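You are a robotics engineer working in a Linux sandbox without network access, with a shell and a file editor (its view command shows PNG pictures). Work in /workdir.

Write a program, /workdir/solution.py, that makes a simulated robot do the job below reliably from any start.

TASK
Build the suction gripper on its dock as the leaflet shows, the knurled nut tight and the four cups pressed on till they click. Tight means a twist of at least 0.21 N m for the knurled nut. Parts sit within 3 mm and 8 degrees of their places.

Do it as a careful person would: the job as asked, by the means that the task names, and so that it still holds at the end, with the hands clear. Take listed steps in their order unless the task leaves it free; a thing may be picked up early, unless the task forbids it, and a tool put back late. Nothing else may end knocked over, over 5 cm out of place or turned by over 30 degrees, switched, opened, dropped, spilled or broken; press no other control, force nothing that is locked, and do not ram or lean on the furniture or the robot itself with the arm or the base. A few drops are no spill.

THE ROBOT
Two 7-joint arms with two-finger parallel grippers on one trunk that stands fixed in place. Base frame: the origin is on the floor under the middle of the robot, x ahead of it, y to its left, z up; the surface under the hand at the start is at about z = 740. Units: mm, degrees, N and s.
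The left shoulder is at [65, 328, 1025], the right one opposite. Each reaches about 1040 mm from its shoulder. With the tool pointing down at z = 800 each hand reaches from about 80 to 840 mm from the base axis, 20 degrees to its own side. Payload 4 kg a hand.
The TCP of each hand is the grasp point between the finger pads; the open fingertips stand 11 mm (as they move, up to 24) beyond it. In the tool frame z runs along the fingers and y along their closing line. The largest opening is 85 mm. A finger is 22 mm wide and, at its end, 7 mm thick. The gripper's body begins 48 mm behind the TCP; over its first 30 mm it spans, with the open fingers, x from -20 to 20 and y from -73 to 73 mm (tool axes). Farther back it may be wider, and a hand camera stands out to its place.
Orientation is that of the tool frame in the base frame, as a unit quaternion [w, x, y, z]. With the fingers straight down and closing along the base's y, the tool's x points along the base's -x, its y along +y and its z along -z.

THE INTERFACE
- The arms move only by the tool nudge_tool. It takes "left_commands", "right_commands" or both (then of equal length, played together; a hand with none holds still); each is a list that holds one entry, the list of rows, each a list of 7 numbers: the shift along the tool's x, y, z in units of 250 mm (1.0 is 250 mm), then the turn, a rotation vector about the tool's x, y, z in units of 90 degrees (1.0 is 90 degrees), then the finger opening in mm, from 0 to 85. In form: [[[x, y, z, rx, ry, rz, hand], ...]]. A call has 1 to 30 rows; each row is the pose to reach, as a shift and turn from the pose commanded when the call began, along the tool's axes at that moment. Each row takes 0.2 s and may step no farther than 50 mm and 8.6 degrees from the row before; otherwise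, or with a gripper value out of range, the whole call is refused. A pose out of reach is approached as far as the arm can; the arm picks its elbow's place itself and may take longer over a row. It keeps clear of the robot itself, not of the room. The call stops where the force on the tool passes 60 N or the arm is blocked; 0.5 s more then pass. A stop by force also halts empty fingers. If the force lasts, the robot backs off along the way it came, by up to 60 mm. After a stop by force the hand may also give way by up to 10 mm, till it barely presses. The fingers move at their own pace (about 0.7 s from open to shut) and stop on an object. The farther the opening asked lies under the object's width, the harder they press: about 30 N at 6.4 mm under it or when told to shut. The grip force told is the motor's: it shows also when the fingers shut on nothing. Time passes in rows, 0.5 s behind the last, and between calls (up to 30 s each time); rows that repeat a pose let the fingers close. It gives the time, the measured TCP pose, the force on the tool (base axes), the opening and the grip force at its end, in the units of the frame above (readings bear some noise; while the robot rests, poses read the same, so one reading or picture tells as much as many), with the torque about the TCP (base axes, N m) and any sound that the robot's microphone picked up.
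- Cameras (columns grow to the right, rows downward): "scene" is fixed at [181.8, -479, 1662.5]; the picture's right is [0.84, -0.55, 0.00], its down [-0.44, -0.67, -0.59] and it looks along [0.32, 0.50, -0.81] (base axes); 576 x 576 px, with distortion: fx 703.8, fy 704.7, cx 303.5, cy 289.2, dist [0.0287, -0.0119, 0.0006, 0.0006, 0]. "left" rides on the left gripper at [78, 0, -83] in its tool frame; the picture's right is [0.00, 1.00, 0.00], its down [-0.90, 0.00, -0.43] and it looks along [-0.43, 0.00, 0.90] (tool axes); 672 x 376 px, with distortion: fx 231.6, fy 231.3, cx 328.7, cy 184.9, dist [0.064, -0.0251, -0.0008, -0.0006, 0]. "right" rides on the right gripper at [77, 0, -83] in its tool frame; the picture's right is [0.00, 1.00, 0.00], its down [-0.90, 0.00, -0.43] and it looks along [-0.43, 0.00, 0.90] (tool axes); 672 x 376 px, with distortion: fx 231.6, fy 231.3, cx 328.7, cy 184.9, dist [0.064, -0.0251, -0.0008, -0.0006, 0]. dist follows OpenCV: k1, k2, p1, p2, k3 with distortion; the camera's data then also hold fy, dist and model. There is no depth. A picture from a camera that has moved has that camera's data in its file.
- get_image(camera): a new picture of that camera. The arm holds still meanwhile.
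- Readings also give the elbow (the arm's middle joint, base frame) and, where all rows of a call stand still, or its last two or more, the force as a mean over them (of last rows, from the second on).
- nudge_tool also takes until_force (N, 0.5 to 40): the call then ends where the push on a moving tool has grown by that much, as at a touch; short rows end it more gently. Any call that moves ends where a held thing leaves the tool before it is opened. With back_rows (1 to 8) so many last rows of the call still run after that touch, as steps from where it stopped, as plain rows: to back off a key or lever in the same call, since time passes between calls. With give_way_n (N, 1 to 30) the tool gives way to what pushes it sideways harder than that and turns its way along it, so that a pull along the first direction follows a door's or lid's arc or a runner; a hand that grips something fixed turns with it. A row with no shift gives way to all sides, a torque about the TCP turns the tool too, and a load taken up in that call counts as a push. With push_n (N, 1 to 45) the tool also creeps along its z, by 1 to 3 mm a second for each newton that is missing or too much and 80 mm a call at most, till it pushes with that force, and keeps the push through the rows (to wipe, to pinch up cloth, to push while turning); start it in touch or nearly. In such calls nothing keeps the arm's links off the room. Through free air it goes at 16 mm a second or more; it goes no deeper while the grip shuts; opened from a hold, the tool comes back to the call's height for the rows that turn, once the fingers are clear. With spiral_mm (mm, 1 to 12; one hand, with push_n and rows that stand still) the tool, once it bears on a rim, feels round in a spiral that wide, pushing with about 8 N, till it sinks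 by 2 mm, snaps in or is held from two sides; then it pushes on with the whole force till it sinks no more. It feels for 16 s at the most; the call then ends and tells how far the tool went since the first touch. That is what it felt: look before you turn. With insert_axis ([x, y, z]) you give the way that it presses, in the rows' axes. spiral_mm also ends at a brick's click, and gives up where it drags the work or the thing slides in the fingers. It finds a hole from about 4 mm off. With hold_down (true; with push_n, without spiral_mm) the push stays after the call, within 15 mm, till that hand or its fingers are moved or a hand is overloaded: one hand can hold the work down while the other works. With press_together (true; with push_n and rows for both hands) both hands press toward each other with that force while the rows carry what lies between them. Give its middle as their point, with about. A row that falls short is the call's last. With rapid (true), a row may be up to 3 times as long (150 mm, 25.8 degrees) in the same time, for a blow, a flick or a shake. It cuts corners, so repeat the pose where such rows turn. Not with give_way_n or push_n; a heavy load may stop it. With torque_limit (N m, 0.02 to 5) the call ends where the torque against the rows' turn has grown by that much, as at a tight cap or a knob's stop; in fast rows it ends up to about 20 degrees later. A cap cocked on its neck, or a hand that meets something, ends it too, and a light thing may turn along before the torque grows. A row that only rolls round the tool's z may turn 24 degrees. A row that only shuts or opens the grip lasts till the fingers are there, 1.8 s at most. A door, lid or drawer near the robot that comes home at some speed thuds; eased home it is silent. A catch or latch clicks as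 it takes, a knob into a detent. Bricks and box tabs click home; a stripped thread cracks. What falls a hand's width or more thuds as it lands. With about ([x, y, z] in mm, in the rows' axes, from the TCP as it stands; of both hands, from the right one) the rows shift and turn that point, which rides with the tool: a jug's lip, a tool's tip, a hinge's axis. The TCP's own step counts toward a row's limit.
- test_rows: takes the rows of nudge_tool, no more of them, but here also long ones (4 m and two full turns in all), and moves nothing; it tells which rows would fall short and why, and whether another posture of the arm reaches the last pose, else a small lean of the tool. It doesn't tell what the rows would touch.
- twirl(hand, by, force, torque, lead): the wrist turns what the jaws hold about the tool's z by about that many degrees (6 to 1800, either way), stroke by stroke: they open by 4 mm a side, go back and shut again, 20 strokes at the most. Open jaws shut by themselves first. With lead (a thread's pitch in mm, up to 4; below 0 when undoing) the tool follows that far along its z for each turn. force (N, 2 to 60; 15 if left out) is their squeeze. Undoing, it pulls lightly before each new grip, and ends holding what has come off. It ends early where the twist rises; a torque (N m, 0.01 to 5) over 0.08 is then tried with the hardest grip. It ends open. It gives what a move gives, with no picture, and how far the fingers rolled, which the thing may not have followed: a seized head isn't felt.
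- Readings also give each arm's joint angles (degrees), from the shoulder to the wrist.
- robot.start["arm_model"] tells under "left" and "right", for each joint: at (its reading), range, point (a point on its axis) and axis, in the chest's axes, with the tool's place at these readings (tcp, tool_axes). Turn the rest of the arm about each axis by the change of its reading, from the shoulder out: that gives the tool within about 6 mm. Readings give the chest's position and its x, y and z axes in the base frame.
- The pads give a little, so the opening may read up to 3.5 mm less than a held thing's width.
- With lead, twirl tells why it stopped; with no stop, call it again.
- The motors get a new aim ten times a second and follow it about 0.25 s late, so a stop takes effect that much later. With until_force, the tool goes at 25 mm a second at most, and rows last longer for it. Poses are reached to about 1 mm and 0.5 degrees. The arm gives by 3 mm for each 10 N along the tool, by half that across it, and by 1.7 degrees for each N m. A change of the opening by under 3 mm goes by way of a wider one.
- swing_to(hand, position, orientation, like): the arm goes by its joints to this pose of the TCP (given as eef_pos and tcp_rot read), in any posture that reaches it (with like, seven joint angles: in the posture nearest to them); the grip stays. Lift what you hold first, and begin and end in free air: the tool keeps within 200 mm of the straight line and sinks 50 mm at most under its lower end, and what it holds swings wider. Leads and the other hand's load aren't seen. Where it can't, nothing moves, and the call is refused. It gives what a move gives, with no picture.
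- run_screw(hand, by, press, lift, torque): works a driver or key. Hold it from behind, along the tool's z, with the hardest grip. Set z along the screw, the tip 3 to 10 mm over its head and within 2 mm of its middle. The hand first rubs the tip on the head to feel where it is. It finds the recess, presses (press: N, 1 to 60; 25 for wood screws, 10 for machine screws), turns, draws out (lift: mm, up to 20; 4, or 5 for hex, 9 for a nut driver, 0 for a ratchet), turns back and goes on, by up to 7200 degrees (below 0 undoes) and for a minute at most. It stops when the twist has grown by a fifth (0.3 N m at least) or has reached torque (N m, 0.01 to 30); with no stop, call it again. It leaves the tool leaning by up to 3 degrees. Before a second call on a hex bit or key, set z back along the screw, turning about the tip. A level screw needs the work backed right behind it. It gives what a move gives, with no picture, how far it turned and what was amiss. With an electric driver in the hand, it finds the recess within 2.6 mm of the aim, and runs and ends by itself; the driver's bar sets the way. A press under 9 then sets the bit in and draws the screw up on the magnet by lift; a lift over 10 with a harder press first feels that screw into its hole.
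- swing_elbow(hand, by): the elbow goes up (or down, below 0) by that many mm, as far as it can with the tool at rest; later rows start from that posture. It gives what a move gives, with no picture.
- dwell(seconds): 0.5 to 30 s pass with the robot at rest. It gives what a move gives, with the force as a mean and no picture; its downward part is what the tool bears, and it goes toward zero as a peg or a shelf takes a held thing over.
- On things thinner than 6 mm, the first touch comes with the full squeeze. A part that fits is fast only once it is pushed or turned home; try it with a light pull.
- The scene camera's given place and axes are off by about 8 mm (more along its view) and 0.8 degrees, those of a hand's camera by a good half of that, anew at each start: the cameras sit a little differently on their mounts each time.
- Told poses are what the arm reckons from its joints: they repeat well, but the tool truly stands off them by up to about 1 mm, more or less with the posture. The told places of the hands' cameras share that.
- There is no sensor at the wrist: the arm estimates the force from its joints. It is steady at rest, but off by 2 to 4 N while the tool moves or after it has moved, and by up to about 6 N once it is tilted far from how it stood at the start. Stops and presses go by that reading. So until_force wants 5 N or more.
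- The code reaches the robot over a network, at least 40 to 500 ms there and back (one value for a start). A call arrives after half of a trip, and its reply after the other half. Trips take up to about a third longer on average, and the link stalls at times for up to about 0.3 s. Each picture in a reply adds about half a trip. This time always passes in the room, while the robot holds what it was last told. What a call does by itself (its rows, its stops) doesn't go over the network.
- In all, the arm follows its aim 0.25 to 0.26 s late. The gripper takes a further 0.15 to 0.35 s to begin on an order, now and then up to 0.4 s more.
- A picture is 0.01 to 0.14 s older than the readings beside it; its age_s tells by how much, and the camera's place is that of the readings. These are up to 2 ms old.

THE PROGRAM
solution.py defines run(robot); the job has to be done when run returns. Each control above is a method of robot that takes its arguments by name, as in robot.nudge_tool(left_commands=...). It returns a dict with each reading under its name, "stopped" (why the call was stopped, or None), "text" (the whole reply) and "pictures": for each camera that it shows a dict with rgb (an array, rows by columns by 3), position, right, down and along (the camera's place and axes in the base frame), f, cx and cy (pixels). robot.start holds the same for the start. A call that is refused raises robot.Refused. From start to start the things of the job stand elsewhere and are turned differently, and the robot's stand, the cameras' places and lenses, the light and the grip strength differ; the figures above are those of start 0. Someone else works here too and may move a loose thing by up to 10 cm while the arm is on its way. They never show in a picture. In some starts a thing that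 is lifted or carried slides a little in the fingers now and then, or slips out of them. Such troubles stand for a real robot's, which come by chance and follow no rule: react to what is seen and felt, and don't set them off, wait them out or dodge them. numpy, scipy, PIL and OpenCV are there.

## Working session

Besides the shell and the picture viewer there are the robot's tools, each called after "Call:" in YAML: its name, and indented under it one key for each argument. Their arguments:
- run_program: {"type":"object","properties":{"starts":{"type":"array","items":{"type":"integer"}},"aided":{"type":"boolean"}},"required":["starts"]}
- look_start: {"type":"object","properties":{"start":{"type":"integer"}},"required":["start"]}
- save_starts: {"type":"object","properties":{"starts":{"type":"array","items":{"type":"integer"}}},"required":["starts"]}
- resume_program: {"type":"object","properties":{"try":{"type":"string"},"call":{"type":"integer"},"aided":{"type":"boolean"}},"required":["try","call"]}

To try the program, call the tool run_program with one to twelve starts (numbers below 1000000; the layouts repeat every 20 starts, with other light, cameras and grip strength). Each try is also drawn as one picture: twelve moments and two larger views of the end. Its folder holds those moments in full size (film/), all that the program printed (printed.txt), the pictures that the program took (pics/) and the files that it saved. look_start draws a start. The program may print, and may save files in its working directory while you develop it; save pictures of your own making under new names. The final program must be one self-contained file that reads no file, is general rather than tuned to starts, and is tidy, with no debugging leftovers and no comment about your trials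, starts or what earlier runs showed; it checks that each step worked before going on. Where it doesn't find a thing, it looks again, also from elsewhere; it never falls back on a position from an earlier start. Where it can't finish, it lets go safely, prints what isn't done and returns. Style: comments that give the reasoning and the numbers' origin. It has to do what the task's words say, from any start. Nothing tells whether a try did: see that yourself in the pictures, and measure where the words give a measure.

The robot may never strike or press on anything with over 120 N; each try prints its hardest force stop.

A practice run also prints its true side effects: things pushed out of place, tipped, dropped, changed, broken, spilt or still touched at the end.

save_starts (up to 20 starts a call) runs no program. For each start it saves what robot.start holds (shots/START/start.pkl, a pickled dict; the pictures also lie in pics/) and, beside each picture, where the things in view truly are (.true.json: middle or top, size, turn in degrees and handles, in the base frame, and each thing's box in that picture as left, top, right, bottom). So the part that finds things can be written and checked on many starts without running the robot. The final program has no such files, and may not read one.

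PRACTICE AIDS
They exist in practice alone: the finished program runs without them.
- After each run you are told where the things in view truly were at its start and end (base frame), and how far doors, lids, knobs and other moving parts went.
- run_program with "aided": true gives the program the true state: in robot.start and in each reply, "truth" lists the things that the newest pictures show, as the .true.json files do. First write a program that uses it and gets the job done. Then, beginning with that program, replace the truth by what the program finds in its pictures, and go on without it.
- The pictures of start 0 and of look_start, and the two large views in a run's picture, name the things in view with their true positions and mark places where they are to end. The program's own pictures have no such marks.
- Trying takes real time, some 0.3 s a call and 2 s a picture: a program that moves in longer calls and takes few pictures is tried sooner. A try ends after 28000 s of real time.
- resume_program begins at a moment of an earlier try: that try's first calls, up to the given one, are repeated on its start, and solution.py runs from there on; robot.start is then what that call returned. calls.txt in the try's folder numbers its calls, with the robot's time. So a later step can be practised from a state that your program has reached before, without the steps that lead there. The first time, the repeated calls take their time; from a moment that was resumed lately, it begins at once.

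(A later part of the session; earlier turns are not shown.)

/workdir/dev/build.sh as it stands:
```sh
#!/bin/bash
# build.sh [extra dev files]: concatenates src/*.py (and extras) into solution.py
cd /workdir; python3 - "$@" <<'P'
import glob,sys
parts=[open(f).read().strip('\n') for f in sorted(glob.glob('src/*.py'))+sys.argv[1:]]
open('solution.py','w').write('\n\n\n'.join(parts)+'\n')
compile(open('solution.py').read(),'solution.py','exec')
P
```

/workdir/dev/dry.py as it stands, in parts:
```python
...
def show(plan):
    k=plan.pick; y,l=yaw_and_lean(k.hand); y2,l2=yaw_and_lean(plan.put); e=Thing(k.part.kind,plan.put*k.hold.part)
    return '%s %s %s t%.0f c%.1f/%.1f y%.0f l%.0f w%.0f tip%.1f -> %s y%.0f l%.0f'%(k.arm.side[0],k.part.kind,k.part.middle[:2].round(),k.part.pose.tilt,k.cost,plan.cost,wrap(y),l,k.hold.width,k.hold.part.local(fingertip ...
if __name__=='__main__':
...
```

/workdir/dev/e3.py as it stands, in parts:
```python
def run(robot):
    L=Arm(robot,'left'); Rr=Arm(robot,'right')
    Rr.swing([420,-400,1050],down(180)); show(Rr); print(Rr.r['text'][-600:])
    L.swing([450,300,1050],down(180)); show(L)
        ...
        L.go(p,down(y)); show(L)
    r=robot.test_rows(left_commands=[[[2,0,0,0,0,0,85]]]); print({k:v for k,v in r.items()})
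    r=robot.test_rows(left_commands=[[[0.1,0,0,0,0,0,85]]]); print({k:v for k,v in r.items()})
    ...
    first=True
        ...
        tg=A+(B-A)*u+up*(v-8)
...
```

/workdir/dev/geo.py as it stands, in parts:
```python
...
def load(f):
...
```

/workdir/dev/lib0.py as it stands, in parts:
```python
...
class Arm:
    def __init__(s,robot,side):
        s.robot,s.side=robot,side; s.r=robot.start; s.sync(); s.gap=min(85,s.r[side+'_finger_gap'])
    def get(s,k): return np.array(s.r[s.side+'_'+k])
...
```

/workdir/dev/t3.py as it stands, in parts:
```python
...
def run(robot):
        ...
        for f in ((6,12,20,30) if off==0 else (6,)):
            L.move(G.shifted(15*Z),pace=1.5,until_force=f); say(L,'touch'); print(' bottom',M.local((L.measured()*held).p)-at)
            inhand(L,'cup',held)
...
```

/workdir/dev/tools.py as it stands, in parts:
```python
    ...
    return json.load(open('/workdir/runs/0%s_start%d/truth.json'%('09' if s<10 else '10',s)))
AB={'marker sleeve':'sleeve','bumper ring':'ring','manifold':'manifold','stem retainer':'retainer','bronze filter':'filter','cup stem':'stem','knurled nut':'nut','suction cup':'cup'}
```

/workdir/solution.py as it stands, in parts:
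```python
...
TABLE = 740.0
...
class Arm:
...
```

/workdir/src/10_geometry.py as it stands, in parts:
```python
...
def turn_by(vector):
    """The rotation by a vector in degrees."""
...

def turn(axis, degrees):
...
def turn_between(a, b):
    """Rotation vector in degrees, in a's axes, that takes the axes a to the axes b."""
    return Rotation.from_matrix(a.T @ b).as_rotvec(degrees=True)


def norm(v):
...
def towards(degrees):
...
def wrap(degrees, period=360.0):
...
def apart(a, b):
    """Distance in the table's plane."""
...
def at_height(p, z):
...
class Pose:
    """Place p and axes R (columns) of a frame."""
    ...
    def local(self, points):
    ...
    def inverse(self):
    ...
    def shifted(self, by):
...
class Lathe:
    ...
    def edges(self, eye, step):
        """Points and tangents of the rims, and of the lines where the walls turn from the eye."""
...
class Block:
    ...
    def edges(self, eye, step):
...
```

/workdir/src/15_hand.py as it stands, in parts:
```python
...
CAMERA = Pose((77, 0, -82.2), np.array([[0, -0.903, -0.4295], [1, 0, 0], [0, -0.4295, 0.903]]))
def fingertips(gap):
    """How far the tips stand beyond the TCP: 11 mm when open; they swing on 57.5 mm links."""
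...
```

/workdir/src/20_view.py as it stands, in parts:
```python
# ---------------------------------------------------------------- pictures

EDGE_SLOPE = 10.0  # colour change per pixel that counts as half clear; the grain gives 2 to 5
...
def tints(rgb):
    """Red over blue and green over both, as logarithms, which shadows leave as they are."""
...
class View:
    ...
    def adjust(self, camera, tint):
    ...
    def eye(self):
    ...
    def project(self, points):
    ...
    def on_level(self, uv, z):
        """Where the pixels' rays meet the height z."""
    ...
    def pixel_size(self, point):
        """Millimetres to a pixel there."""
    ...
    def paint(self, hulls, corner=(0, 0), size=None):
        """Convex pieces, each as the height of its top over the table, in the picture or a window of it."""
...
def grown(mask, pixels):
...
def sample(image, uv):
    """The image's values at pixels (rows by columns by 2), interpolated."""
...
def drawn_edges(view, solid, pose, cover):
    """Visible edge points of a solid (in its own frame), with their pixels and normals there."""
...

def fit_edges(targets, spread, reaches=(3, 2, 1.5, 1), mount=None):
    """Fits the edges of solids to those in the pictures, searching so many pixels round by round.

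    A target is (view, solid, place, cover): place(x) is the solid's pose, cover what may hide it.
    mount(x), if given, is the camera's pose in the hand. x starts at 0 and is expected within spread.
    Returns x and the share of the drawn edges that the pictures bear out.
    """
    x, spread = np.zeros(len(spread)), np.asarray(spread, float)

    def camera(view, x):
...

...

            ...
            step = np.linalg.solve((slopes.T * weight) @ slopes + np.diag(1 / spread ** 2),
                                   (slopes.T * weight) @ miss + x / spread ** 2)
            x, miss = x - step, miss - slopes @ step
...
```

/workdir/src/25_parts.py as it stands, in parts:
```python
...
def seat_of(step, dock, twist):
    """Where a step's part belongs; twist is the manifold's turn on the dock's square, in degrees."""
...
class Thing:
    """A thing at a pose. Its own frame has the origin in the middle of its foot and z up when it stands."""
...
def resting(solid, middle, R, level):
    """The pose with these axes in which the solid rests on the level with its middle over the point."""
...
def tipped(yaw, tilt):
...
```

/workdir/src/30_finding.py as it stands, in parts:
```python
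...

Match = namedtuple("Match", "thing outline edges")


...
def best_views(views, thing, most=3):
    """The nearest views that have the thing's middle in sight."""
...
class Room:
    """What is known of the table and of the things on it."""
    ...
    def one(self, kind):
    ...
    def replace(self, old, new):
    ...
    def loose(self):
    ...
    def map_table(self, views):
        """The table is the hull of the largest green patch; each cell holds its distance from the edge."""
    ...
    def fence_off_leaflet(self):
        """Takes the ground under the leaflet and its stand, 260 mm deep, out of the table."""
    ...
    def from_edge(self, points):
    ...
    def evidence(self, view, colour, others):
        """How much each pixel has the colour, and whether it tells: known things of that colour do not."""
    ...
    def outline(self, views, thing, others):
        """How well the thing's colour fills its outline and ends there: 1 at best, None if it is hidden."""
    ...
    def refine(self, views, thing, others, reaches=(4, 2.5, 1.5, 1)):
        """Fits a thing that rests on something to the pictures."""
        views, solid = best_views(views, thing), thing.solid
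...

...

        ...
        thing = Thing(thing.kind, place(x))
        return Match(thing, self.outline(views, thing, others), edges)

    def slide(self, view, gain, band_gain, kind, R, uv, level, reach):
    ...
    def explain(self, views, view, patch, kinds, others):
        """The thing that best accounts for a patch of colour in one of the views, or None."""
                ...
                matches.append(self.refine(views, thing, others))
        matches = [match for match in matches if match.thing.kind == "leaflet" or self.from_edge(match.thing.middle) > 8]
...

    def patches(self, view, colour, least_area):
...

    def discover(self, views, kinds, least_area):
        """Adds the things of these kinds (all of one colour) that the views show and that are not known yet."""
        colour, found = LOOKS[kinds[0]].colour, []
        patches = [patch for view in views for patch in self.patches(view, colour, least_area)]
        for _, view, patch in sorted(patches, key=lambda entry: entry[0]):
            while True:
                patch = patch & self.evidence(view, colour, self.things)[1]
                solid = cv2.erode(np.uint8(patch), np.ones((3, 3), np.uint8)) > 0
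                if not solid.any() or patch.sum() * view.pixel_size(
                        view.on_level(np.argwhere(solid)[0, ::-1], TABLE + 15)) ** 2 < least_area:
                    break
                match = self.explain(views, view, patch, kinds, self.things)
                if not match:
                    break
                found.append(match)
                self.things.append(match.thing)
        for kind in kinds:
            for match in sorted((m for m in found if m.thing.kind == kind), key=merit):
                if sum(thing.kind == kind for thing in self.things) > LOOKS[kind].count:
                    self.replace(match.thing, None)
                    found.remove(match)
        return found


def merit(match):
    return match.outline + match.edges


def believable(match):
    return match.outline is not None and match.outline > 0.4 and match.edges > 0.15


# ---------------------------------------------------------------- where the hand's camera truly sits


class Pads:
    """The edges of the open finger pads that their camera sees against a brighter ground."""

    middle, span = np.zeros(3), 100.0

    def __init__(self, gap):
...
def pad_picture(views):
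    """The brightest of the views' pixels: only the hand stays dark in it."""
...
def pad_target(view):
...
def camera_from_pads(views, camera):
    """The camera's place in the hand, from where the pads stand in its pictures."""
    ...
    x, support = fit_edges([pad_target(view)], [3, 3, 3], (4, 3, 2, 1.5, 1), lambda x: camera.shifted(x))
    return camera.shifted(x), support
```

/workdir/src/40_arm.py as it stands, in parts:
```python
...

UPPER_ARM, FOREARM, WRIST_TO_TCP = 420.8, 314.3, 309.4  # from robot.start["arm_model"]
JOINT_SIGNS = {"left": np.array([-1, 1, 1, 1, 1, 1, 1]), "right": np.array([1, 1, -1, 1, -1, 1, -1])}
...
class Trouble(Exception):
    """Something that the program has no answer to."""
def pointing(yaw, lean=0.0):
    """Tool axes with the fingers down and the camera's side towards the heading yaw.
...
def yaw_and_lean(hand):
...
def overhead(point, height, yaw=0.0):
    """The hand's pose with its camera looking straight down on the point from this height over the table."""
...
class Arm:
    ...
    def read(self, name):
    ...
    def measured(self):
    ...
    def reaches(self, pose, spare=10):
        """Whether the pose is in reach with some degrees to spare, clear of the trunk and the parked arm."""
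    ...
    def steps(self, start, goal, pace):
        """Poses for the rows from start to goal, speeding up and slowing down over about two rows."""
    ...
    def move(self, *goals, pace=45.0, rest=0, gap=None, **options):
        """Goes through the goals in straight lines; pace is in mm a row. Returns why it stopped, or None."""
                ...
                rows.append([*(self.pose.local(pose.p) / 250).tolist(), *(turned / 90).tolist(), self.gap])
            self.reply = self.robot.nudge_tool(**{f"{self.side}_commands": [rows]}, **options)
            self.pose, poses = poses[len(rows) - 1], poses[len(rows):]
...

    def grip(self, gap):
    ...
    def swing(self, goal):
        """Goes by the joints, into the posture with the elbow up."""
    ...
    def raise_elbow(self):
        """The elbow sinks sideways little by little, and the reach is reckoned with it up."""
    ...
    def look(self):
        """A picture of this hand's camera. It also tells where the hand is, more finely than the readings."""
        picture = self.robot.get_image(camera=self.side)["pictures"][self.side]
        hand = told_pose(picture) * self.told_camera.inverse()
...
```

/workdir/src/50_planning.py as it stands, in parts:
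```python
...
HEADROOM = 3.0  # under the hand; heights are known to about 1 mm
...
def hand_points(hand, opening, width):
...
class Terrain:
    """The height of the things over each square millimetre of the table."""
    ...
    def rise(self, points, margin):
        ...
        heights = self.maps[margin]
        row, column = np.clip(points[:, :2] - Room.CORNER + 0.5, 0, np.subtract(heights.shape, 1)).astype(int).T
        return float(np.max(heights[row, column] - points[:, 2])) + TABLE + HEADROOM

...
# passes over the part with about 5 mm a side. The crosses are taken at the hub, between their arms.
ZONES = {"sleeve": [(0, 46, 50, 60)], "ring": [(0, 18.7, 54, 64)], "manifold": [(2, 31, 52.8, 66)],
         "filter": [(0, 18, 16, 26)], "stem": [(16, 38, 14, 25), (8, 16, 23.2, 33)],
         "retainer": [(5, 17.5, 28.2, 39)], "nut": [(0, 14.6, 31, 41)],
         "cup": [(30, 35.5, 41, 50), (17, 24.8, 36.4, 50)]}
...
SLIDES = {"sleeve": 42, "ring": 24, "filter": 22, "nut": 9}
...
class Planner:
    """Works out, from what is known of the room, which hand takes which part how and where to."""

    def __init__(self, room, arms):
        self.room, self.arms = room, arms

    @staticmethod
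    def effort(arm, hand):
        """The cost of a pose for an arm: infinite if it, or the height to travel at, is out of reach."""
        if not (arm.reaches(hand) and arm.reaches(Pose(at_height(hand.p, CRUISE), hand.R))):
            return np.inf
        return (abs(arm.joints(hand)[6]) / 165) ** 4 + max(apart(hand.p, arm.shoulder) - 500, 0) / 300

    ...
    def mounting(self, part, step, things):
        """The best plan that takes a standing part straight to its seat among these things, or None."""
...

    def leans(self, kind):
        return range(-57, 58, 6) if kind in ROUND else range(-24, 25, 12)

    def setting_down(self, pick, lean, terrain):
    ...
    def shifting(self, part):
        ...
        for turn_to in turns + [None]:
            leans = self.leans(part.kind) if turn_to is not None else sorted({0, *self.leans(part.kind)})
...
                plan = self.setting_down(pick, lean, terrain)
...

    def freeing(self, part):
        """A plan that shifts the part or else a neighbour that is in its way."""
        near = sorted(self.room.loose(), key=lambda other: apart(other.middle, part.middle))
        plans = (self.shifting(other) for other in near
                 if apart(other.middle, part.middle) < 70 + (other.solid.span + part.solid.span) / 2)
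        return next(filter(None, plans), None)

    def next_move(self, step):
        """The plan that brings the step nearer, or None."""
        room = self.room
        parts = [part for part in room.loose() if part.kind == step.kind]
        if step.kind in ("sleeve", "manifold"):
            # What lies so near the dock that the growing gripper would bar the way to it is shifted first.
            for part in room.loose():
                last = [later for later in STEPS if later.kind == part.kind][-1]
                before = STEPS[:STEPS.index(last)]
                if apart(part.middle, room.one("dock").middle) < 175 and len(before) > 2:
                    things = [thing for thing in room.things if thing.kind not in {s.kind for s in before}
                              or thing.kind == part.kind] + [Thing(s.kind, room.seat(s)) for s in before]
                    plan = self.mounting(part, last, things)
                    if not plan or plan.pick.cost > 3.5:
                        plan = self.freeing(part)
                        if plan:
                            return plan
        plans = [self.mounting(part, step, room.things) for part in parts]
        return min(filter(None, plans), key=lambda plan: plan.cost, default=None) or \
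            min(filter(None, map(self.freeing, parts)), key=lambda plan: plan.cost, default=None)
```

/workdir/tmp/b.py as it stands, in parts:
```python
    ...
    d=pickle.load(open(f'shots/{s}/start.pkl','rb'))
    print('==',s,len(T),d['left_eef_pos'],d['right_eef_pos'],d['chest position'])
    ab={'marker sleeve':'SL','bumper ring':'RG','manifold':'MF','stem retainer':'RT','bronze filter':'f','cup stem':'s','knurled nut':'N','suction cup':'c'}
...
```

```bash
cd /workdir && python3 - <<'E'
p='src/10_geometry.py'; s=open(p).read()
s=s.replace("    return Rotation.from_matrix(a.T @ b).as_rotvec(degrees=True)","    return np.degrees(cv2.Rodrigues(a.T @ b)[0].ravel())")
open(p,'w').write(s)

p='src/50_planning.py'; s=open(p).read()
s=s.replace('''        self.room, self.arms = room, arms
''','''        self.room, self.arms = room, arms
        self.out_of_the_way = []  # where parts stand that can wait there for their turn
''')
s=s.replace('''        row, column = np.clip(points[:, :2] - Room.CORNER + 0.5, 0, np.subtract(heights.shape, 1)).astype(int).T
        return float(np.max(heights[row, column] - points[:, 2])) + TABLE + HEADROOM''','''        row, column = (points[:, :2] - (Room.CORNER - 0.5)).astype(int).T
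        return float((heights.take(row * heights.shape[1] + column, mode="clip") - points[:, 2]).max()) + TABLE + HEADROOM''')
a=s.index('    def freeing(')
s=s[:a]+'''    def freeing(self, part):
        """A plan that shifts the part, or first a neighbour that makes it hard to get at."""
        def ease(*gone):
            picks = self.picks(part, Terrain(self.room.others(part, *gone)), self.leans(part.kind))
            return picks[0][0].cost if picks else np.inf

        near = [other for other in self.room.loose() if other is not part
                and apart(other.middle, part.middle) < 70 + (other.solid.span + part.solid.span) / 2]
        near.sort(key=lambda other: apart(other.middle, part.middle))
        now = ease()
        first = [other for other in near if ease(other) < now - 1.5] if now > 4.5 else []
        return next(filter(None, map(self.shifting, first + [part] + near)), None)

    def clearing(self, radius):
        """A plan that shifts a part from within this radius of the dock, where the gripper would bar the way."""
        room = self.room
        for part in sorted(room.loose(), key=lambda part: apart(part.middle, room.one("dock").middle)):
            last = [step for step in STEPS if step.kind == part.kind][-1]
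            before = STEPS[:STEPS.index(last)]
            if (len(before) > 2 and apart(part.middle, room.one("dock").middle) < radius
                    and not any(apart(part.middle, point) < 3 for point in self.out_of_the_way)):
                gone = {step.kind for step in before} - {part.kind}
                plan = self.mounting(part, last, [thing for thing in room.things if thing.kind not in gone]
                                     + [Thing(step.kind, room.seat(step)) for step in before])
                plan = None if plan and plan.pick.cost < 3.5 else self.freeing(part)
                if plan:
                    return plan
                self.out_of_the_way.append(part.middle)
        return None

    def next_move(self, step):
        """The plan that brings the step nearer, or None."""
        def cheapest(plans):
            return min(filter(None, plans), key=lambda plan: plan.cost, default=None)

        # The dock's plate is cleared before the sleeve goes on, and a hand's width round it before the manifold.
        parts = [part for part in self.room.loose() if part.kind == step.kind]
        return (self.clearing({"sleeve": 80, "manifold": 175}.get(step.kind, 0))
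                or cheapest(self.mounting(part, step, self.room.things) for part in parts)
                or cheapest(map(self.freeing, parts)))
'''
s=s.replace('''    def leans(self, kind):
        return range(-57, 58, 6) if kind in ROUND else range(-24, 25, 12)
''','''    @staticmethod
    def leans(kind):
        """Past 57 degrees the hand's camera or its back would meet the table."""
        return (0, *range(-57, 58, 6)) if kind in ROUND else range(-24, 25, 12)
''')
s=s.replace('''            leans = self.leans(part.kind) if turn_to is not None else sorted({0, *self.leans(part.kind)})
            for pick, lean in self.picks(part, terrain, leans, turn_to)[:8]:''','''            for pick, lean in self.picks(part, terrain, self.leans(part.kind), turn_to)[:8]:''')
open(p,'w').write(s)

p='src/20_view.py'; s=open(p).read()
s=s.replace('''def fit_edges(''','''def likeliest(targets, candidates):
    """Of the candidates for x (see fit_edges), the one that lays the drawn edges on the steepest slopes."""
    scores = np.zeros(len(candidates))
    for view, solid, place, cover in targets:
        points, _, normals = drawn_edges(view, solid, place(0 * candidates[0]), cover)
        if len(points):
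            uv = np.array([view.project(place(x)(points)) for x in candidates])
            slopes = np.linalg.norm(sample(view.smooth, uv + 1.3 * normals) - sample(view.smooth, uv - 1.3 * normals), axis=2)
            scores += np.sum(slopes ** 2 / (slopes ** 2 + (2 * EDGE_SLOPE) ** 2), 1)
    return candidates[np.argmax(scores)]


def grid(*axes):
    return np.array(list(itertools.product(*axes)), float)


def fit_edges(''')
s=s.replace("def fit_edges(targets, spread, reaches=(3, 2, 1.5, 1), mount=None):","def fit_edges(targets, spread, reaches=(3, 2, 1.5, 1), mount=None, start=None):")
s=s.replace("x starts at 0 and is expected within spread.","x is expected within spread of start, or of 0.")
s=s.replace("    x, spread = np.zeros(len(spread)), np.asarray(spread, float)\n","    spread = np.asarray(spread, float)\n    x = start = np.zeros(len(spread)) if start is None else start\n")
s=s.replace("@ miss + x / spread ** 2)","@ miss + (x - start) / spread ** 2)")
open(p,'w').write(s)

p='src/30_finding.py'; s=open(p).read()
s=s.replace('''Match = namedtuple("Match", "thing outline edges")
''','''# What is looked for together, in this order, and the least patch (mm2) that is worth explaining: a third or
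# so of the smallest outline. Large things come first, since they stand behind or under the small ones.
FIXTURES = [(("board",), 15000), (("leaflet",), 9000), (("dock", "manifold"), 3000)]
PARTS = [(("manifold",), 3000), (("retainer",), 500), (("ring",), 400), (("cup",), 350), (("filter",), 80),
         (("sleeve", "nut", "stem"), 150)]
''')
s=s.replace('''        """Fits a thing that rests on something to the pictures."""''','''        """Fits a thing that rests on something to the pictures. Its merit stays 0 unless they bear it out."""''')
s=s.replace('''        return Match(thing, self.outline(views, thing, others), edges)
''','''        thing.filled = self.outline(views, thing, others)
        # A true thing fills 0.5 to 0.95 of its outline and shows 0.3 to 0.8 of its edges.
        if thing.filled is not None and thing.filled > 0.4 and edges > 0.15:
            thing.merit = thing.filled + edges
        return thing
''')
s=s.replace('''        matches = [match for match in matches if match.thing.kind == "leaflet" or self.from_edge(match.thing.middle) > 8]
        return max(filter(believable, matches), key=merit, default=None)
''','''        return best_of(thing for thing in matches if thing.kind == "leaflet" or self.from_edge(thing.middle) > 8)
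''')
a=s.index('    def discover('); b=s.index('# ---------------------------------------------------------------- where the hand')
s=s[:a]+'''    def discover(self, views, kinds, least_area):
        """Adds the things of these kinds (all of one colour) that the views show and that are not known yet."""
        colour = LOOKS[kinds[0]].colour
        patches = [patch for view in views for patch in self.patches(view, colour, least_area)]
        for _, view, patch in sorted(patches, key=lambda entry: entry[0]):
            # Things that touch make one patch; what is left of it is explained in turn.
            for _ in range(4):
                patch = patch & self.evidence(view, colour, self.things)[1]
                core = np.argwhere(cv2.erode(np.uint8(patch), np.ones((3, 3), np.uint8)))
                if not len(core) or patch.sum() * view.pixel_size(view.on_level(core[0, ::-1], TABLE + 15)) ** 2 < least_area:
                    break
                thing = self.explain(views, view, patch, kinds, self.things)
                if not thing:
                    break
                self.things.append(thing)
        for kind in kinds:
            while self.missing(kind) < 0:
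                self.replace(min((thing for thing in self.others(*self.mounted.values()) if thing.kind == kind),
                                 key=lambda thing: thing.merit), None)

    def missing(self, kind):
        return LOOKS[kind].count - sum(thing.kind == kind for thing in self.things)

    def discover_missing(self, views, groups=PARTS):
        for kinds, least_area in groups:
            if any(self.missing(kind) for kind in kinds):
                self.discover(views, kinds, least_area)
                if kinds == ("leaflet",) and self.one("leaflet"):
                    self.fence_off_leaflet()

    def update(self, view, part=None):
        """Brings the loose parts up to date with a close picture; the one it was taken of is judged afresh."""
        for thing in sorted(self.loose(), key=lambda thing: thing is part):
            others = self.others(thing)
            if apart(thing.middle, view.eye) > 1.1 * (view.eye[2] - TABLE) + 60 or not best_views([view], thing):
                continue
            fitted = self.refine([view], thing, others, (6, 4, 2.5, 1.5, 1))
            if thing is part and fitted.filled is not None:
                amount, tells = self.evidence(view, thing.colour, others)
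                patch = (amount > 0.5) & tells & grown(view.paint(thing.hulls), 12) & (view.cover(others) <= 25)
                fresh = self.explain([view], view, patch, (thing.kind,), others) if patch.sum() > 20 else None
                self.replace(thing, best_of([fitted, fresh]))
            elif fitted.merit > max(0.85, thing.merit - 0.15):
                self.replace(thing, fitted)
            elif fitted.filled is not None and fitted.filled < 0.15:
                self.replace(thing, None)
        self.discover_missing([view])

    def refit_gripper(self, view, step, in_front):
        """Fits the dock with all that is on it to a close picture. Returns the step's seat as seen there."""
        dock, spot = self.one("dock"), self.seat(step._replace(seat=step.entry)).p

        def dock_at(x):
            # It may also seem to lean a little about the spot that matters, if the camera is a little off.
            return Pose(spot + x[:3], turn_by((x[5], x[6], x[3]))) * dock.pose.shifted(-spot)

        def target(thing, place):
            return view, thing.solid, place, view.cover(self.others(thing) + in_front)

        targets = {None: target(dock, dock_at)}
        for done, thing in self.mounted.items():
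            targets[done] = target(thing, lambda x, done=done: seat_of(done, dock_at(x), self.twist + x[4]))
        start = np.zeros(7)
        if len(self.mounted) < 3:
            start = likeliest(targets.values(), grid(*[np.arange(-6, 6.1, 1.0)] * 2, *[[0]] * 5))
        elif step.kind in ("filter", "stem", "retainer"):
            start = likeliest(targets.values(), grid(*[np.arange(-2, 2.1, 1.0)] * 2, [0], [0], np.arange(-6, 6.1), [0], [0]))
        x, support = fit_edges(targets.values(), [1.5, 1.5, 0.7, 0.5, 2, 0.2, 0.2], (3, 2, 1.5, 1, 1), start=start)
        if support < 0.2:
            return None
        self.twist += x[4]
        self.replace(dock, Thing("dock", Pose(dock.pose.p + [x[0], x[1], 0], turn(Z, dock.yaw + x[3]))))
        for done in self.mounted:
            self.mount(done)
        seat = seat_of(step, dock_at(x), self.twist)
        # The manifold and the stems have play of their own, up to 0.8 mm.
        host = STEPS[2] if step.kind in ("filter", "stem") else STEPS[7 + step.port] if step.kind == "cup" else None
        if host:
            _, solid, _, cover = targets[host]
            pose = seat_of(host, dock_at(x), self.twist)
            off, _ = fit_edges([(view, solid, lambda x: pose.shifted([x[0], x[1], 0]), cover)], [0.4, 0.4], (2, 1.5, 1))
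            seat = seat.shifted([off[0], off[1], 0])
        return seat


def best_of(things):
    return max((thing for thing in things if thing and thing.merit), key=lambda thing: thing.merit, default=None)


'''+s[b:]
s=s.replace('''    return camera.shifted(x), support''','''    return camera.shifted(x)


def camera_from_things(views, camera, room):
    """Refines the camera's pose in the hand till the pads and the large things fit in all its views at once."""
    things = [thing for thing in map(room.one, ("board", "dock")) if thing]
    targets = [pad_target(pad_picture(views))]
    for i, thing in enumerate(things):
        def place(x, k=7 + 3 * i, pose=thing.pose):
            return Pose(pose.p + [x[k], x[k + 1], x[6]], turn(Z, x[k + 2]) @ pose.R)

        targets += [(view, thing.solid, place, view.cover(room.others(thing))) for view in best_views(views, thing, 4)]

    def mount(x):
        return camera * Pose(x[:3], turn_by(x[3:6]))

    # The camera's shift and turn, the table's height, and each thing's place and turn.
    spread = [2, 2, 2, 0.6, 0.6, 0.6, 1.5] + [5, 5, 2] * len(things)
    return mount(fit_edges(targets, spread, (4, 3, 2, 1.5, 1, 1), mount)[0])


def table_tint(views):
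    """Most of what lies before the robot is bare table, and that is the greenest of it."""
    found = np.vstack([tints(view.rgb)[1::4, 1::4][(np.abs(view.ground[..., 0] - 575) < 175)
                                                   & (np.abs(view.ground[..., 1]) < 400) & ~view.hidden[1::4, 1::4]]
                       for view in views])
    return np.median(found[found[:, 1] > np.percentile(found[:, 1], 30)], 0)''')
open(p,'w').write(s)
E
cat > src/60_job.py <<'E'
# ---------------------------------------------------------------- the job

SURVEY = [(350, 500), (680, 400), (680, 130), (350, 170)]  # each arm's camera over its half of the table
HOVER = 70.0  # over a grasp, where the camera has the part and its neighbours in sight
TOUCH = 8.0  # N; the force reading wanders by up to 4 N on the move
NUT_TORQUE = 0.35  # N m; 0.21 is asked for, and the wrist's reading is rough


class Job:
    def __init__(self, robot):
        self.robot, self.room = robot, Room()
        self.arms = [Arm(robot, side) for side in ("left", "right")]
        self.planner = Planner(self.room, self.arms)
        self.pick, self.held = None, None  # the part in hand: how it was taken, and its pose in the hand

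    # ------------------------------------------------------------ getting about

    def body(self, arm, hand, gap):
        """Points of the hand at this pose, at its present opening and the coming one, and of its load."""
        if self.pick and self.pick.arm is arm:
            hold = self.pick.hold
            return np.vstack([hand_points(hand, hold.opening, hold.width), (hand * self.held)(self.pick.part.solid.skin)])
        return hand_points(hand, max(gap, arm.opening), min(gap, arm.opening))

    def route(self, arm, goals, gap, terrain):
        """The corners of a way through the goals, as low as leaves 15 mm under the hand and its load."""
        corners = [arm.pose] + goals
        poses = [pose for a, b in zip(corners, corners[1:]) for pose in [a] + arm.steps(a, b, 15)]
        needs = [pose.p[2] + terrain.rise(self.body(arm, pose, gap), 9) + 12 for pose in poses]
        height = max([need for need, pose in zip(needs, poses) if need > pose.p[2]], default=0)
        corners = [arm.pose] + [Pose(at_height(pose.p, max(pose.p[2], height)), pose.R) for pose in corners] + goals[-1:]
        return [b for a, b in zip(corners, corners[1:]) if norm(b.p - a.p) + norm(turn_between(a.R, b.R)) > 0.01]

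    def travel(self, arm, goal, gap=None):
        """Takes the hand to the goal over all that is in the way. Returns why it stopped short, or None."""
        for other in self.arms:
            if other is not arm and goal is not arm.park and apart(other.pose.p, other.park.p) > 20:
                self.go(other, other.park)
        gap = arm.gap if gap is None else gap
        if apart(arm.pose.p, goal.p) < 6 and norm(turn_between(arm.pose.R, goal.R)) < 4:
            return arm.move(goal, rest=2, gap=gap)
        terrain = Terrain(self.room.things)
        # Where the straight way leaves the arm's reach, the hand comes upright before the shoulder and turns there.
        middle = np.array([470, arm.sign * 250, CRUISE])
        upright = [Pose(middle, pointing(yaw_and_lean(pose)[0])) for pose in (arm.pose, goal)]
        for goals in ([goal], [upright[0], goal], [upright[1], goal], upright + [goal]):
            corners = self.route(arm, goals, gap, terrain)
            if all(arm.reaches(pose, 2) for a, b in zip([arm.pose] + corners, corners) for pose in arm.steps(a, b, 30)):
                break
        stopped = arm.move(*corners, rest=2, gap=gap)
        if not stopped and goal.p[2] > TABLE + 80:
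            arm.raise_elbow()
        return stopped

    def go(self, arm, goal, gap=None):
        stopped = self.travel(arm, goal, gap)
        if stopped:
            raise Trouble(f"the {arm.side} arm stopped on its way: {stopped}")

    def clear_pose(self, arm, hand, gap):
        """The pose, raised if need be till the hand is well clear of everything."""
        return hand.shifted(max(Terrain(self.room.things).rise(self.body(arm, hand, gap), 9) + 12, 0) * Z)

    # ------------------------------------------------------------ taking stock

    def survey(self):
        """Looks the table over, finds how each camera truly sits, and finds the things."""
        room, views = self.room, {}
        for arm in self.arms:
            arm.swing(arm.park)
        for arm in self.arms:
            views[arm] = []
            for x, y in SURVEY:
                arm.move(overhead((x, arm.sign * y), 380), rest=2)
                views[arm].append(arm.look())
            arm.move(arm.park)
            arm.tint, arm.camera = table_tint(views[arm]), camera_from_pads(views[arm], arm.camera)
            for view in views[arm]:
                view.adjust(arm.camera, arm.tint)
        everything = sum(views.values(), [])
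        room.map_table(everything)
        room.discover_missing(everything, FIXTURES)
        for arm in self.arms:
            arm.camera = camera_from_things(views[arm], arm.camera, room)
            for view in views[arm]:
                view.adjust(arm.camera, arm.tint)
        for thing in room.things:
            room.replace(thing, best_of([room.refine(everything, thing, room.others(thing))]) or thing)
        room.discover_missing(everything)
        for part in room.loose():
            if part.merit < 0.9 and part in room.things:
                self.look_over(part.middle, part)
        self.search(("dock", *ZONES))
        if not room.one("dock"):
            raise Trouble("the dock is nowhere to be seen")
        dock = room.one("dock")
        room.replace(dock, Thing("dock", Pose(dock.pose.p, turn(Z, wrap(dock.yaw, 90)))))

    def look_over(self, point, part=None, height=300):
        """Takes a picture of a place from above with whichever hand gets there best."""
        options = [(self.planner.effort(arm, hand) + apart(arm.pose.p, hand.p) / 500 + abs(yaw) / 100 + back / 50, arm, hand)
                   for arm in self.arms for yaw in (0, -30, 30, -60, 60) for back in (30, 90, 150)
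                   for hand in [overhead(at_height(point, 0) - back * towards(yaw), height, yaw)]]
        cost, arm, hand = min(options, key=lambda option: option[0])
        if cost < np.inf:
            self.go(arm, self.clear_pose(arm, hand, 85), 85)
            view = arm.look()
            self.room.discover_missing([view], FIXTURES[2:])
            self.room.update(view, part)

    def search(self, kinds, first=()):
        """Looks from place after place till all things of these kinds are accounted for."""
        places = [(x, y * way) for x, way in ((540, 1), (330, -1), (750, 1)) for y in range(-500, 701, 240)]
        for point in [*first, *places]:
            if not any(self.room.missing(kind) for kind in kinds):
                break
            self.look_over(point)

    # ------------------------------------------------------------ taking a part and putting it down

    def sight(self, pick):
        """Looks at a part from over the place where it is to be gripped."""
        arm, hand = pick.arm, pick.hand.shifted(HOVER * Z)
        wide = Terrain(self.room.things).rise(hand_points(hand, 85, pick.hold.opening), 9) < -10
        self.go(arm, hand, 85 if wide else pick.hold.opening)
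        self.room.update(arm.look(), pick.part)
        if self.room.missing(pick.part.kind):
            self.look_over(pick.part.middle)

    def take(self, pick):
        """Comes straight down round the part and grips it. Returns whether it is in the hand."""
        arm, hold = pick.arm, pick.hold
        self.go(arm, pick.hand.shifted(HOVER * Z), hold.opening)
        if abs(arm.opening - hold.opening) > 2:
            arm.grip(hold.opening)
        if not arm.move(pick.hand, pace=5, rest=1, until_force=TOUCH + 2) and abs(arm.grip(0) - hold.width) < 3.5:
            # The pads bring the part to the middle between them; otherwise it is where it stood.
            off = (arm.measured().inverse() * pick.hand).p * [1, 0, 1]
            self.pick, self.held = pick, hold.part.shifted(off)
            self.room.replace(pick.part, None)
            return True
        self.let_go(arm, hold.opening)
        return False

    def let_go(self, arm, opening):
        """Opens the fingers and draws the hand straight up."""
        self.pick = self.held = None
        if arm.gap != opening:
            arm.grip(opening)
        arm.move(arm.pose.shifted(HOVER * Z), pace=25, rest=2)

    def still_held(self):
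        """Whether the part is still between the fingers; if it fell, it is looked for."""
        arm, kind = self.pick.arm, self.pick.part.kind
        if arm.opening > self.pick.hold.width - 8:
            return True
        print(f"The {kind} slipped out of the fingers.")
        places = [arm.pose.p, self.pick.part.middle]
        self.pick = self.held = None
        self.search((kind,), places)
        return False

    def carry(self, goal):
        stopped = self.travel(self.pick.arm, goal)
        if stopped:
            self.pick.arm.grip(0)
        if not self.still_held():
            return False
        if stopped:
            raise Trouble(f"the {self.pick.arm.side} arm stopped on its way: {stopped}")
        return True

    def see_in_hand(self, view):
        """Finds how the part sits in the fingers. Returns how far it has slid there, in mm at its ends."""
        hold, solid, before = self.pick.hold, self.pick.part.solid, self.held

        def held(x):
            return Pose(hold.contact + x[:3], turn_by((0, x[3], x[4]))) * before.shifted(-hold.contact)

        targets = [(view, solid, lambda x: view.hand * held(x), view.cover([]))]
        spread = np.array([0.7, 0.4, 0.6, 1.5, 1e-3 if self.pick.part.kind in ROUND else 1])
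        x, support = fit_edges(targets, spread)
        start = likeliest(targets, grid(np.arange(-7.5, 8, 1.5), [0], np.arange(-4, 14), np.arange(-24, 25, 6), [0]))
        slid, better = fit_edges(targets, spread * 2, (3, 2, 2, 1.5, 1), start=start)
        if better > 1.25 * support + 0.03:
            x = slid
        self.held = held(x)
        ends = np.array([0 * Z, solid.height * Z])
        return float(np.linalg.norm(self.held(ends) - before(ends), axis=1).max())

    def set_down(self, put):
        """Puts the part on the table, where the plan has it."""
        arm, kind, solid = self.pick.arm, self.pick.part.kind, self.pick.part.solid
        if not self.carry(put.shifted(35 * Z)):
            return
        self.see_in_hand(arm.look())
        hand = Pose(put.p, put.R)
        rise = max(TABLE + 0.3 - Thing(kind, hand * self.held).foot,
                   Terrain(self.room.things).rise(hand_points(hand, self.pick.hold.opening, self.pick.hold.width), 2) - 1)
        arm.move(hand.shifted(rise * Z), pace=4, rest=1, until_force=TOUCH)
        there = Thing(kind, arm.measured() * self.held)
        tilt = min(LOOKS[kind].tilts, key=lambda tilt: abs(tilt - there.pose.tilt))
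        there = self.room.replace(None, Thing(kind, resting(solid, there.middle, tipped(there.yaw, tilt), TABLE)))
        self.let_go(arm, self.pick.hold.opening)
        self.room.update(arm.look(), there)
        self.search((kind,), [there.middle])

    # ------------------------------------------------------------ putting a part on the dock

    def aim(self, plan):
        """Sees the part and its seat in one picture. Returns the hand's pose that puts the one on the other."""
        arm, step = self.pick.arm, plan.step
        view = arm.look()
        self.see_in_hand(view)
        seat = self.room.refit_gripper(view, step, [Thing(step.kind, view.hand * self.held)]) or self.room.seat(step)
        R = view.hand.R
        if step.kind not in ROUND:
            R = turn(Z, wrap(seat.yaw - (view.hand * self.held).yaw, 90)) @ R
        return Pose(seat.p - R @ self.held.p, R)

    def lower(self, step, seated, short):
        """Lowers the part to so far short of its seat. Returns whether it got there, and a cup clicked."""
        arm = self.pick.arm
        beyond = 0 if step.kind in SLIDES else 3 if step.kind == "cup" else 1.5
        goal = seated.shifted((short - beyond) * Z)
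        allowed = short + (4 if step.kind == "nut" else 2.5)
        arm.move(seated.shifted((step.entry - step.seat + 4) * Z), pace=5, rest=1)
        for force in (TOUCH, TOUCH + 6):
            arm.move(goal, pace=2.5, until_force=force)
            if arm.measured().p[2] - seated.p[2] < allowed and (step.kind != "cup" or arm.reply.get("heard")):
                return True
        return False

    def tighten(self, seated):
        """Runs the nut down its thread of 1.5 mm pitch till the wrist feels the torque."""
        arm = self.pick.arm
        for _ in range(6):
            arm.reply = self.robot.twirl(hand=arm.side, by=1080, force=15, torque=NUT_TORQUE, lead=1.5)
            arm.pose, arm.gap = arm.measured(), arm.opening
            if "rose to the torque" in arm.reply["text"]:
                return True
        return False

    def insert(self, plan):
        """Puts the part in hand on the dock and lets go. Returns whether it is home."""
        arm, step, opening = self.pick.arm, plan.step, self.pick.hold.opening
        short = max((plan.put * self.pick.hold.part).p[2] - TABLE - step.seat, SLIDES["nut"] * (step.kind == "nut"))
        hover = plan.put.shifted((TABLE + step.entry + 10 - (plan.put * self.held).p[2]) * Z)
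        for _ in range(3):
            if not self.carry(hover):
                return False
            seated = self.aim(plan)
            if self.lower(step, seated, short):
                break
            hover = Pose(at_height(arm.pose.p, hover.p[2]), arm.pose.R)
        else:
            raise Trouble(f"the {step.kind} does not go on")
        if step.kind == "nut" and not self.tighten(seated):
            raise Trouble("the nut does not get tight")
        self.let_go(arm, opening)
        self.room.mount(step)
        view = arm.look()
        return True

    # ------------------------------------------------------------ step by step

    def do(self, step):
        sighted = None
        for _ in range(60):
            if not any(part.kind == step.kind for part in self.room.loose()):
                self.search((step.kind,))
            plan = self.planner.next_move(step)
            if not plan:
                raise Trouble(f"no {step.kind} is to be seen where a hand can get at it")
            pick = plan.pick
            if not (sighted and sighted.arm is pick.arm and apart(sighted.part.middle, pick.part.middle) < 12
                    and apart(pick.arm.pose.p, pick.hand.p) < 30):
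                self.sight(pick)
                sighted = pick
                continue
            sighted = None
            if self.take(pick):
                if not plan.step:
                    self.set_down(plan.put)
                elif self.insert(plan):
                    return
        raise Trouble(f"the {step.kind} could not be brought to its place")

    def finish(self):
        for arm in self.arms:
            self.travel(arm, arm.park, 85)


def run(robot):
    job = Job(robot)
    try:
        job.survey()
        for step in STEPS:
            job.do(step)
    except (Trouble, robot.Refused) as trouble:
        print("Stopped:", trouble)
    job.finish()
E
cat > dev/dbg.py <<'E'
import pickle,time,sys,traceback,json
np.set_printoptions(precision=2,suppress=True,linewidth=200)
AB={'marker sleeve':'sleeve','bumper ring':'ring','manifold':'manifold','stem retainer':'retainer','bronze filter':'filter','cup stem':'stem','knurled nut':'nut','suction cup':'cup'}
class D: n=0; t=0; calls=0; truth=None; log=open('log.txt','w'); t0=time.time(); job=None
def log(*a):
    print('%6.1f c%d'%(D.t,D.calls),*a,file=D.log,flush=True)
class Spy:
    def __init__(s,robot): s.robot=robot; s.start=robot.start; s.Refused=robot.Refused
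    def __getattr__(s,name):
        f=getattr(s.robot,name)
        def g(**k):
            r=f(**k); D.calls+=1; D.t=r.get('t',D.t)
            if name=='get_image': D.P=r['pictures'][k['camera']]; D.truth=r.get('truth')
            elif name!='test_rows':
                side=k.get('hand') or ('left' if 'left_commands' in k else 'right')
                ex={a:b for a,b in r.items() if not a.startswith(('left','right','chest','stopped')) and a not in('t','text','pictures','truth')}
                if r['stopped'] or ex or 'short' in r['text'] or name!='nudge_tool' or len(k)>1:
                    log('     ',name,{a:b for a,b in k.items() if a in('until_force','push_n','spiral_mm','by')},np.array(r[side+'_eef_pos']),'F',np.array(r[side+'_force']),'gap',r[side+'_finger_gap'],'j',np.round(r[side+'_joint angles']).astype(int),ex or '',(r['stopped'] or '')[:150],[l[:200] for l in r['text'].split('\n') if 'short' in l or 'spiral' in l or 'twist' in l] or '')
            return r
        return g
_look=Arm.look
def _look_and_save(self):
    v=_look(self); D.n+=1; Q=dict(D.P); Q['rgb']=cv2.imencode('.png',np.asarray(Q['rgb']))[1]; j=D.job
    Q.update(gap=v.gap,hand=(v.hand.p,v.hand.R),camera=(self.camera.p,self.camera.R),tint=self.tint,side=self.side,truth=D.truth,
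             things=[(t.kind,t.pose.p,t.pose.R) for t in j.room.things],mounted={tuple(s):j.room.things.index(t) for s,t in j.room.mounted.items()},twist=j.room.twist,
             held=j.held and (j.pick.part.kind,j.held.p,j.held.R,j.pick.hold.contact,j.pick.hold.width))
    v.name='v%03d'%D.n; pickle.dump(Q,open(v.name+'.pkl','wb')); log('   look',v.name,self.side,v.hand.p,'gap',v.gap)
    return v
Arm.look=_look_and_save
def true_of(t):
    c=[u for u in D.truth or [] if AB.get(u['name'])==t.kind]
    u=min(c,key=lambda u:norm(np.array(u['centre'])-t.middle),default=None)
    return '' if u is None else 'TRUE %s tilt %s err %s'%(u['centre'],u['tilt'],(t.middle-u['centre']).round(1))
def desc(t): return '%s %s tilt %.1f yaw %.1f m%.2f'%(t.kind,t.middle.round(1),t.pose.tilt,t.yaw,t.merit)
def wrapm(cls,name,before=None,after=None):
    f=getattr(cls,name)
    def g(self,*a,**k):
        t0=time.time(); b=before(self,*a,**k) if before else None
        r=f(self,*a,**k)
        if after: after(self,r,b,time.time()-t0,*a,**k)
        return r
    setattr(cls,name,g)
def showplan(self,plan,b,dt,step):
    if not plan: return log('PLAN none',step)
    k=plan.pick; y,l=yaw_and_lean(k.hand); y2,l2=yaw_and_lean(plan.put); e=Thing(k.part.kind,plan.put*k.hold.part)
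    log('PLAN %s %s %s t%.0f c%.1f/%.1f y%.0f l%.0f w%.0f tip%.1f -> %s y%.0f l%.0f (%.1fs)'%(k.arm.side[0],k.part.kind,k.part.middle.round(1),k.part.pose.tilt,k.cost,plan.cost,wrap(y),l,k.hold.width,k.hold.part.local(fingertips(k.hold.width)*Z)[2],'port %s +%.1f'%(step.port,e.foot-740-plan.step.seat) if plan.step else '%s t%.0f +%.1f'%(e.middle[:2].round(),e.pose.tilt,e.foot-740),wrap(y2),l2,dt))
wrapm(Planner,'next_move',None,showplan)
def upd(self,r,b,dt,view,part=None):
    for t in self.things:
        if t not in b:
            o=min((u for u in b if u.kind==t.kind),key=lambda u:apart(u.middle,t.middle),default=None)
            if o is None or o is part or apart(o.middle,t.middle)>3 or abs(o.pose.tilt-t.pose.tilt)>10: log('    now',desc(t),'moved %.1f'%apart(o.middle,t.middle) if o else 'new',true_of(t))
    for o in b:
        if o not in self.things and not any(t.kind==o.kind and apart(t.middle,o.middle)<6 for t in self.things): log('    GONE',desc(o),true_of(o))
wrapm(Room,'update',lambda self,*a,**k:list(self.things),upd)
def inhand(self,r,b,dt,view):
    t=Thing(self.pick.part.kind,view.hand*self.held); log('    in hand',r,(self.held.p-b.p),turn_between(b.R,self.held.R),'%.1fs'%dt,true_of(t))
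wrapm(Job,'see_in_hand',lambda self,view:self.held,inhand)
wrapm(Room,'refit_gripper',lambda self,v,step,f:self.seat(step),lambda self,r,b,dt,v,step,f:log('    seat',r and (r.p,r.p-b.p,'yaw %.2f twist %.2f'%(r.yaw,self.twist)),'%.1fs'%dt))
wrapm(Job,'take',None,lambda self,r,b,dt,pick:log('  take',r,'gap',pick.arm.opening,r and self.held.p-pick.hold.part.p))
wrapm(Job,'lower',None,lambda self,r,b,dt,step,seated,short:log('  lower',step.kind,r,'off',self.pick and self.pick.arm.measured().p-seated.p,'short %.1f'%short))
wrapm(Job,'search',lambda self,kinds,first=():[k for k in kinds if self.room.missing(k)] and log('SEARCH',[k for k in kinds if self.room.missing(k)]))
def surveyed(self,r,b,dt):
    for a in self.arms: log(a.side,a.camera.p-CAMERA.p,turn_between(CAMERA.R,a.camera.R),a.tint)
    for t in self.room.things: log('  ',desc(t))
    log('survey real %.0f s'%dt)
wrapm(Job,'survey',None,surveyed)
def save_state(self,step):
    r=self.room; pp=lambda P:(P.p,P.R); log('==== STEP',STEPS.index(step),tuple(step),'real %.0f'%(time.time()-D.t0))
    pickle.dump(dict(step=STEPS.index(step),calls=D.calls,t=D.t,inland=r.inland,twist=r.twist,things=[(t.kind,pp(t.pose),t.merit) for t in r.things],mounted={STEPS.index(s):r.things.index(t) for s,t in r.mounted.items()},
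        arms=[dict(shoulder=a.shoulder,offset=a.offset,pose=pp(a.pose),gap=a.gap,camera=pp(a.camera),told_camera=pp(a.told_camera),tint=a.tint) for a in self.arms]),open('state%02d.pkl'%STEPS.index(step),'wb'))
wrapm(Job,'do',save_state)
RESUME=None
_init=Job.__init__
def _init2(self,robot):
    D.job=self
    if RESUME:
        st=pickle.load(open('/workdir/start0_state.pkl' if 0 else RESUME,'rb')); s0=pickle.load(open('/workdir/shots/0/start.pkl','rb'))
        robot.start=dict(robot.start,arm_model=s0['arm_model'],pictures=s0['pictures'])
    _init(self,Spy(robot))
    if RESUME:
        r=self.room; r.inland,r.twist=st['inland'],st['twist']
        for k,p,m in st['things']: r.things.append(Thing(k,Pose(*p))); r.things[-1].merit=m
        r.mounted={STEPS[i]:r.things[j] for i,j in st['mounted'].items()}; D.calls=st['calls']
        for a,d in zip(self.arms,st['arms']):
            for k,v in d.items(): setattr(a,k,Pose(*v) if isinstance(v,tuple) else v)
        self.survey=lambda:None; do=self.do; self.do=lambda step:None if STEPS.index(step)<st['step'] else do(step)
Job.__init__=_init2
_run=run
def run(robot):
    try: _run(robot)
    except Exception: log(traceback.format_exc()); print(traceback.format_exc()[-600:])
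    log('END real %.0f cpu %.0f'%(time.time()-D.t0,time.process_time()))
E
dev/build.sh dev/dbg.py && OMP_NUM_THREADS=1 python3 dev/dry.py q 15
```

```text
start 15
   l sleeve [803.  53.] t0 c3.1/3.4 y0 l21 w50 tip25.5 -> [450. -75.] t0 +0.0 y-20 l21 9.3s
   l stem [720. 125.] t0 c1.4/1.4 y-20 l3 w14 tip18.0 -> [525. 325.] t0 +0.0 y-20 l3 4.9s
   l cup [697.  48.] t0 c2.1/2.3 y-20 l3 w41 tip21.8 -> [450. -75.] t0 +0.0 y-20 l3 5.6s
   l cup [779. 197.] t0 c2.7/2.7 y-20 l9 w41 tip21.9 -> [450. 250.] t0 +0.0 y-40 l9 4.7s
   l nut [788. 153.] t0 c3.4/3.6 y-40 l15 w31 tip6.7 -> [425.  25.] t0 +0.0 y0 l15 3.8s
   r filter [ 618. -253.] t0 c4.1/6.8 y-90 l12 w16 tip11.2 -> +21.1 y-10 l12 0.8s
   l filter [797. -41.] t0 c4.4/4.8 y-10 l27 w16 tip8.6 -> [525. 450.] t0 +0.0 y-40 l27 7.6s
   l cup [511.  28.] t180 c5.1/6.0 y-180 l-45 w36 tip24.4 -> [475.  50.] t82 +0.0 y80 l53 5.4s
   l cup [475.  50.] t82 c3.9/4.7 y80 l-27 w41 tip26.4 -> [525. 325.] t0 +0.0 y80 l55 2.7s
   t=63
```

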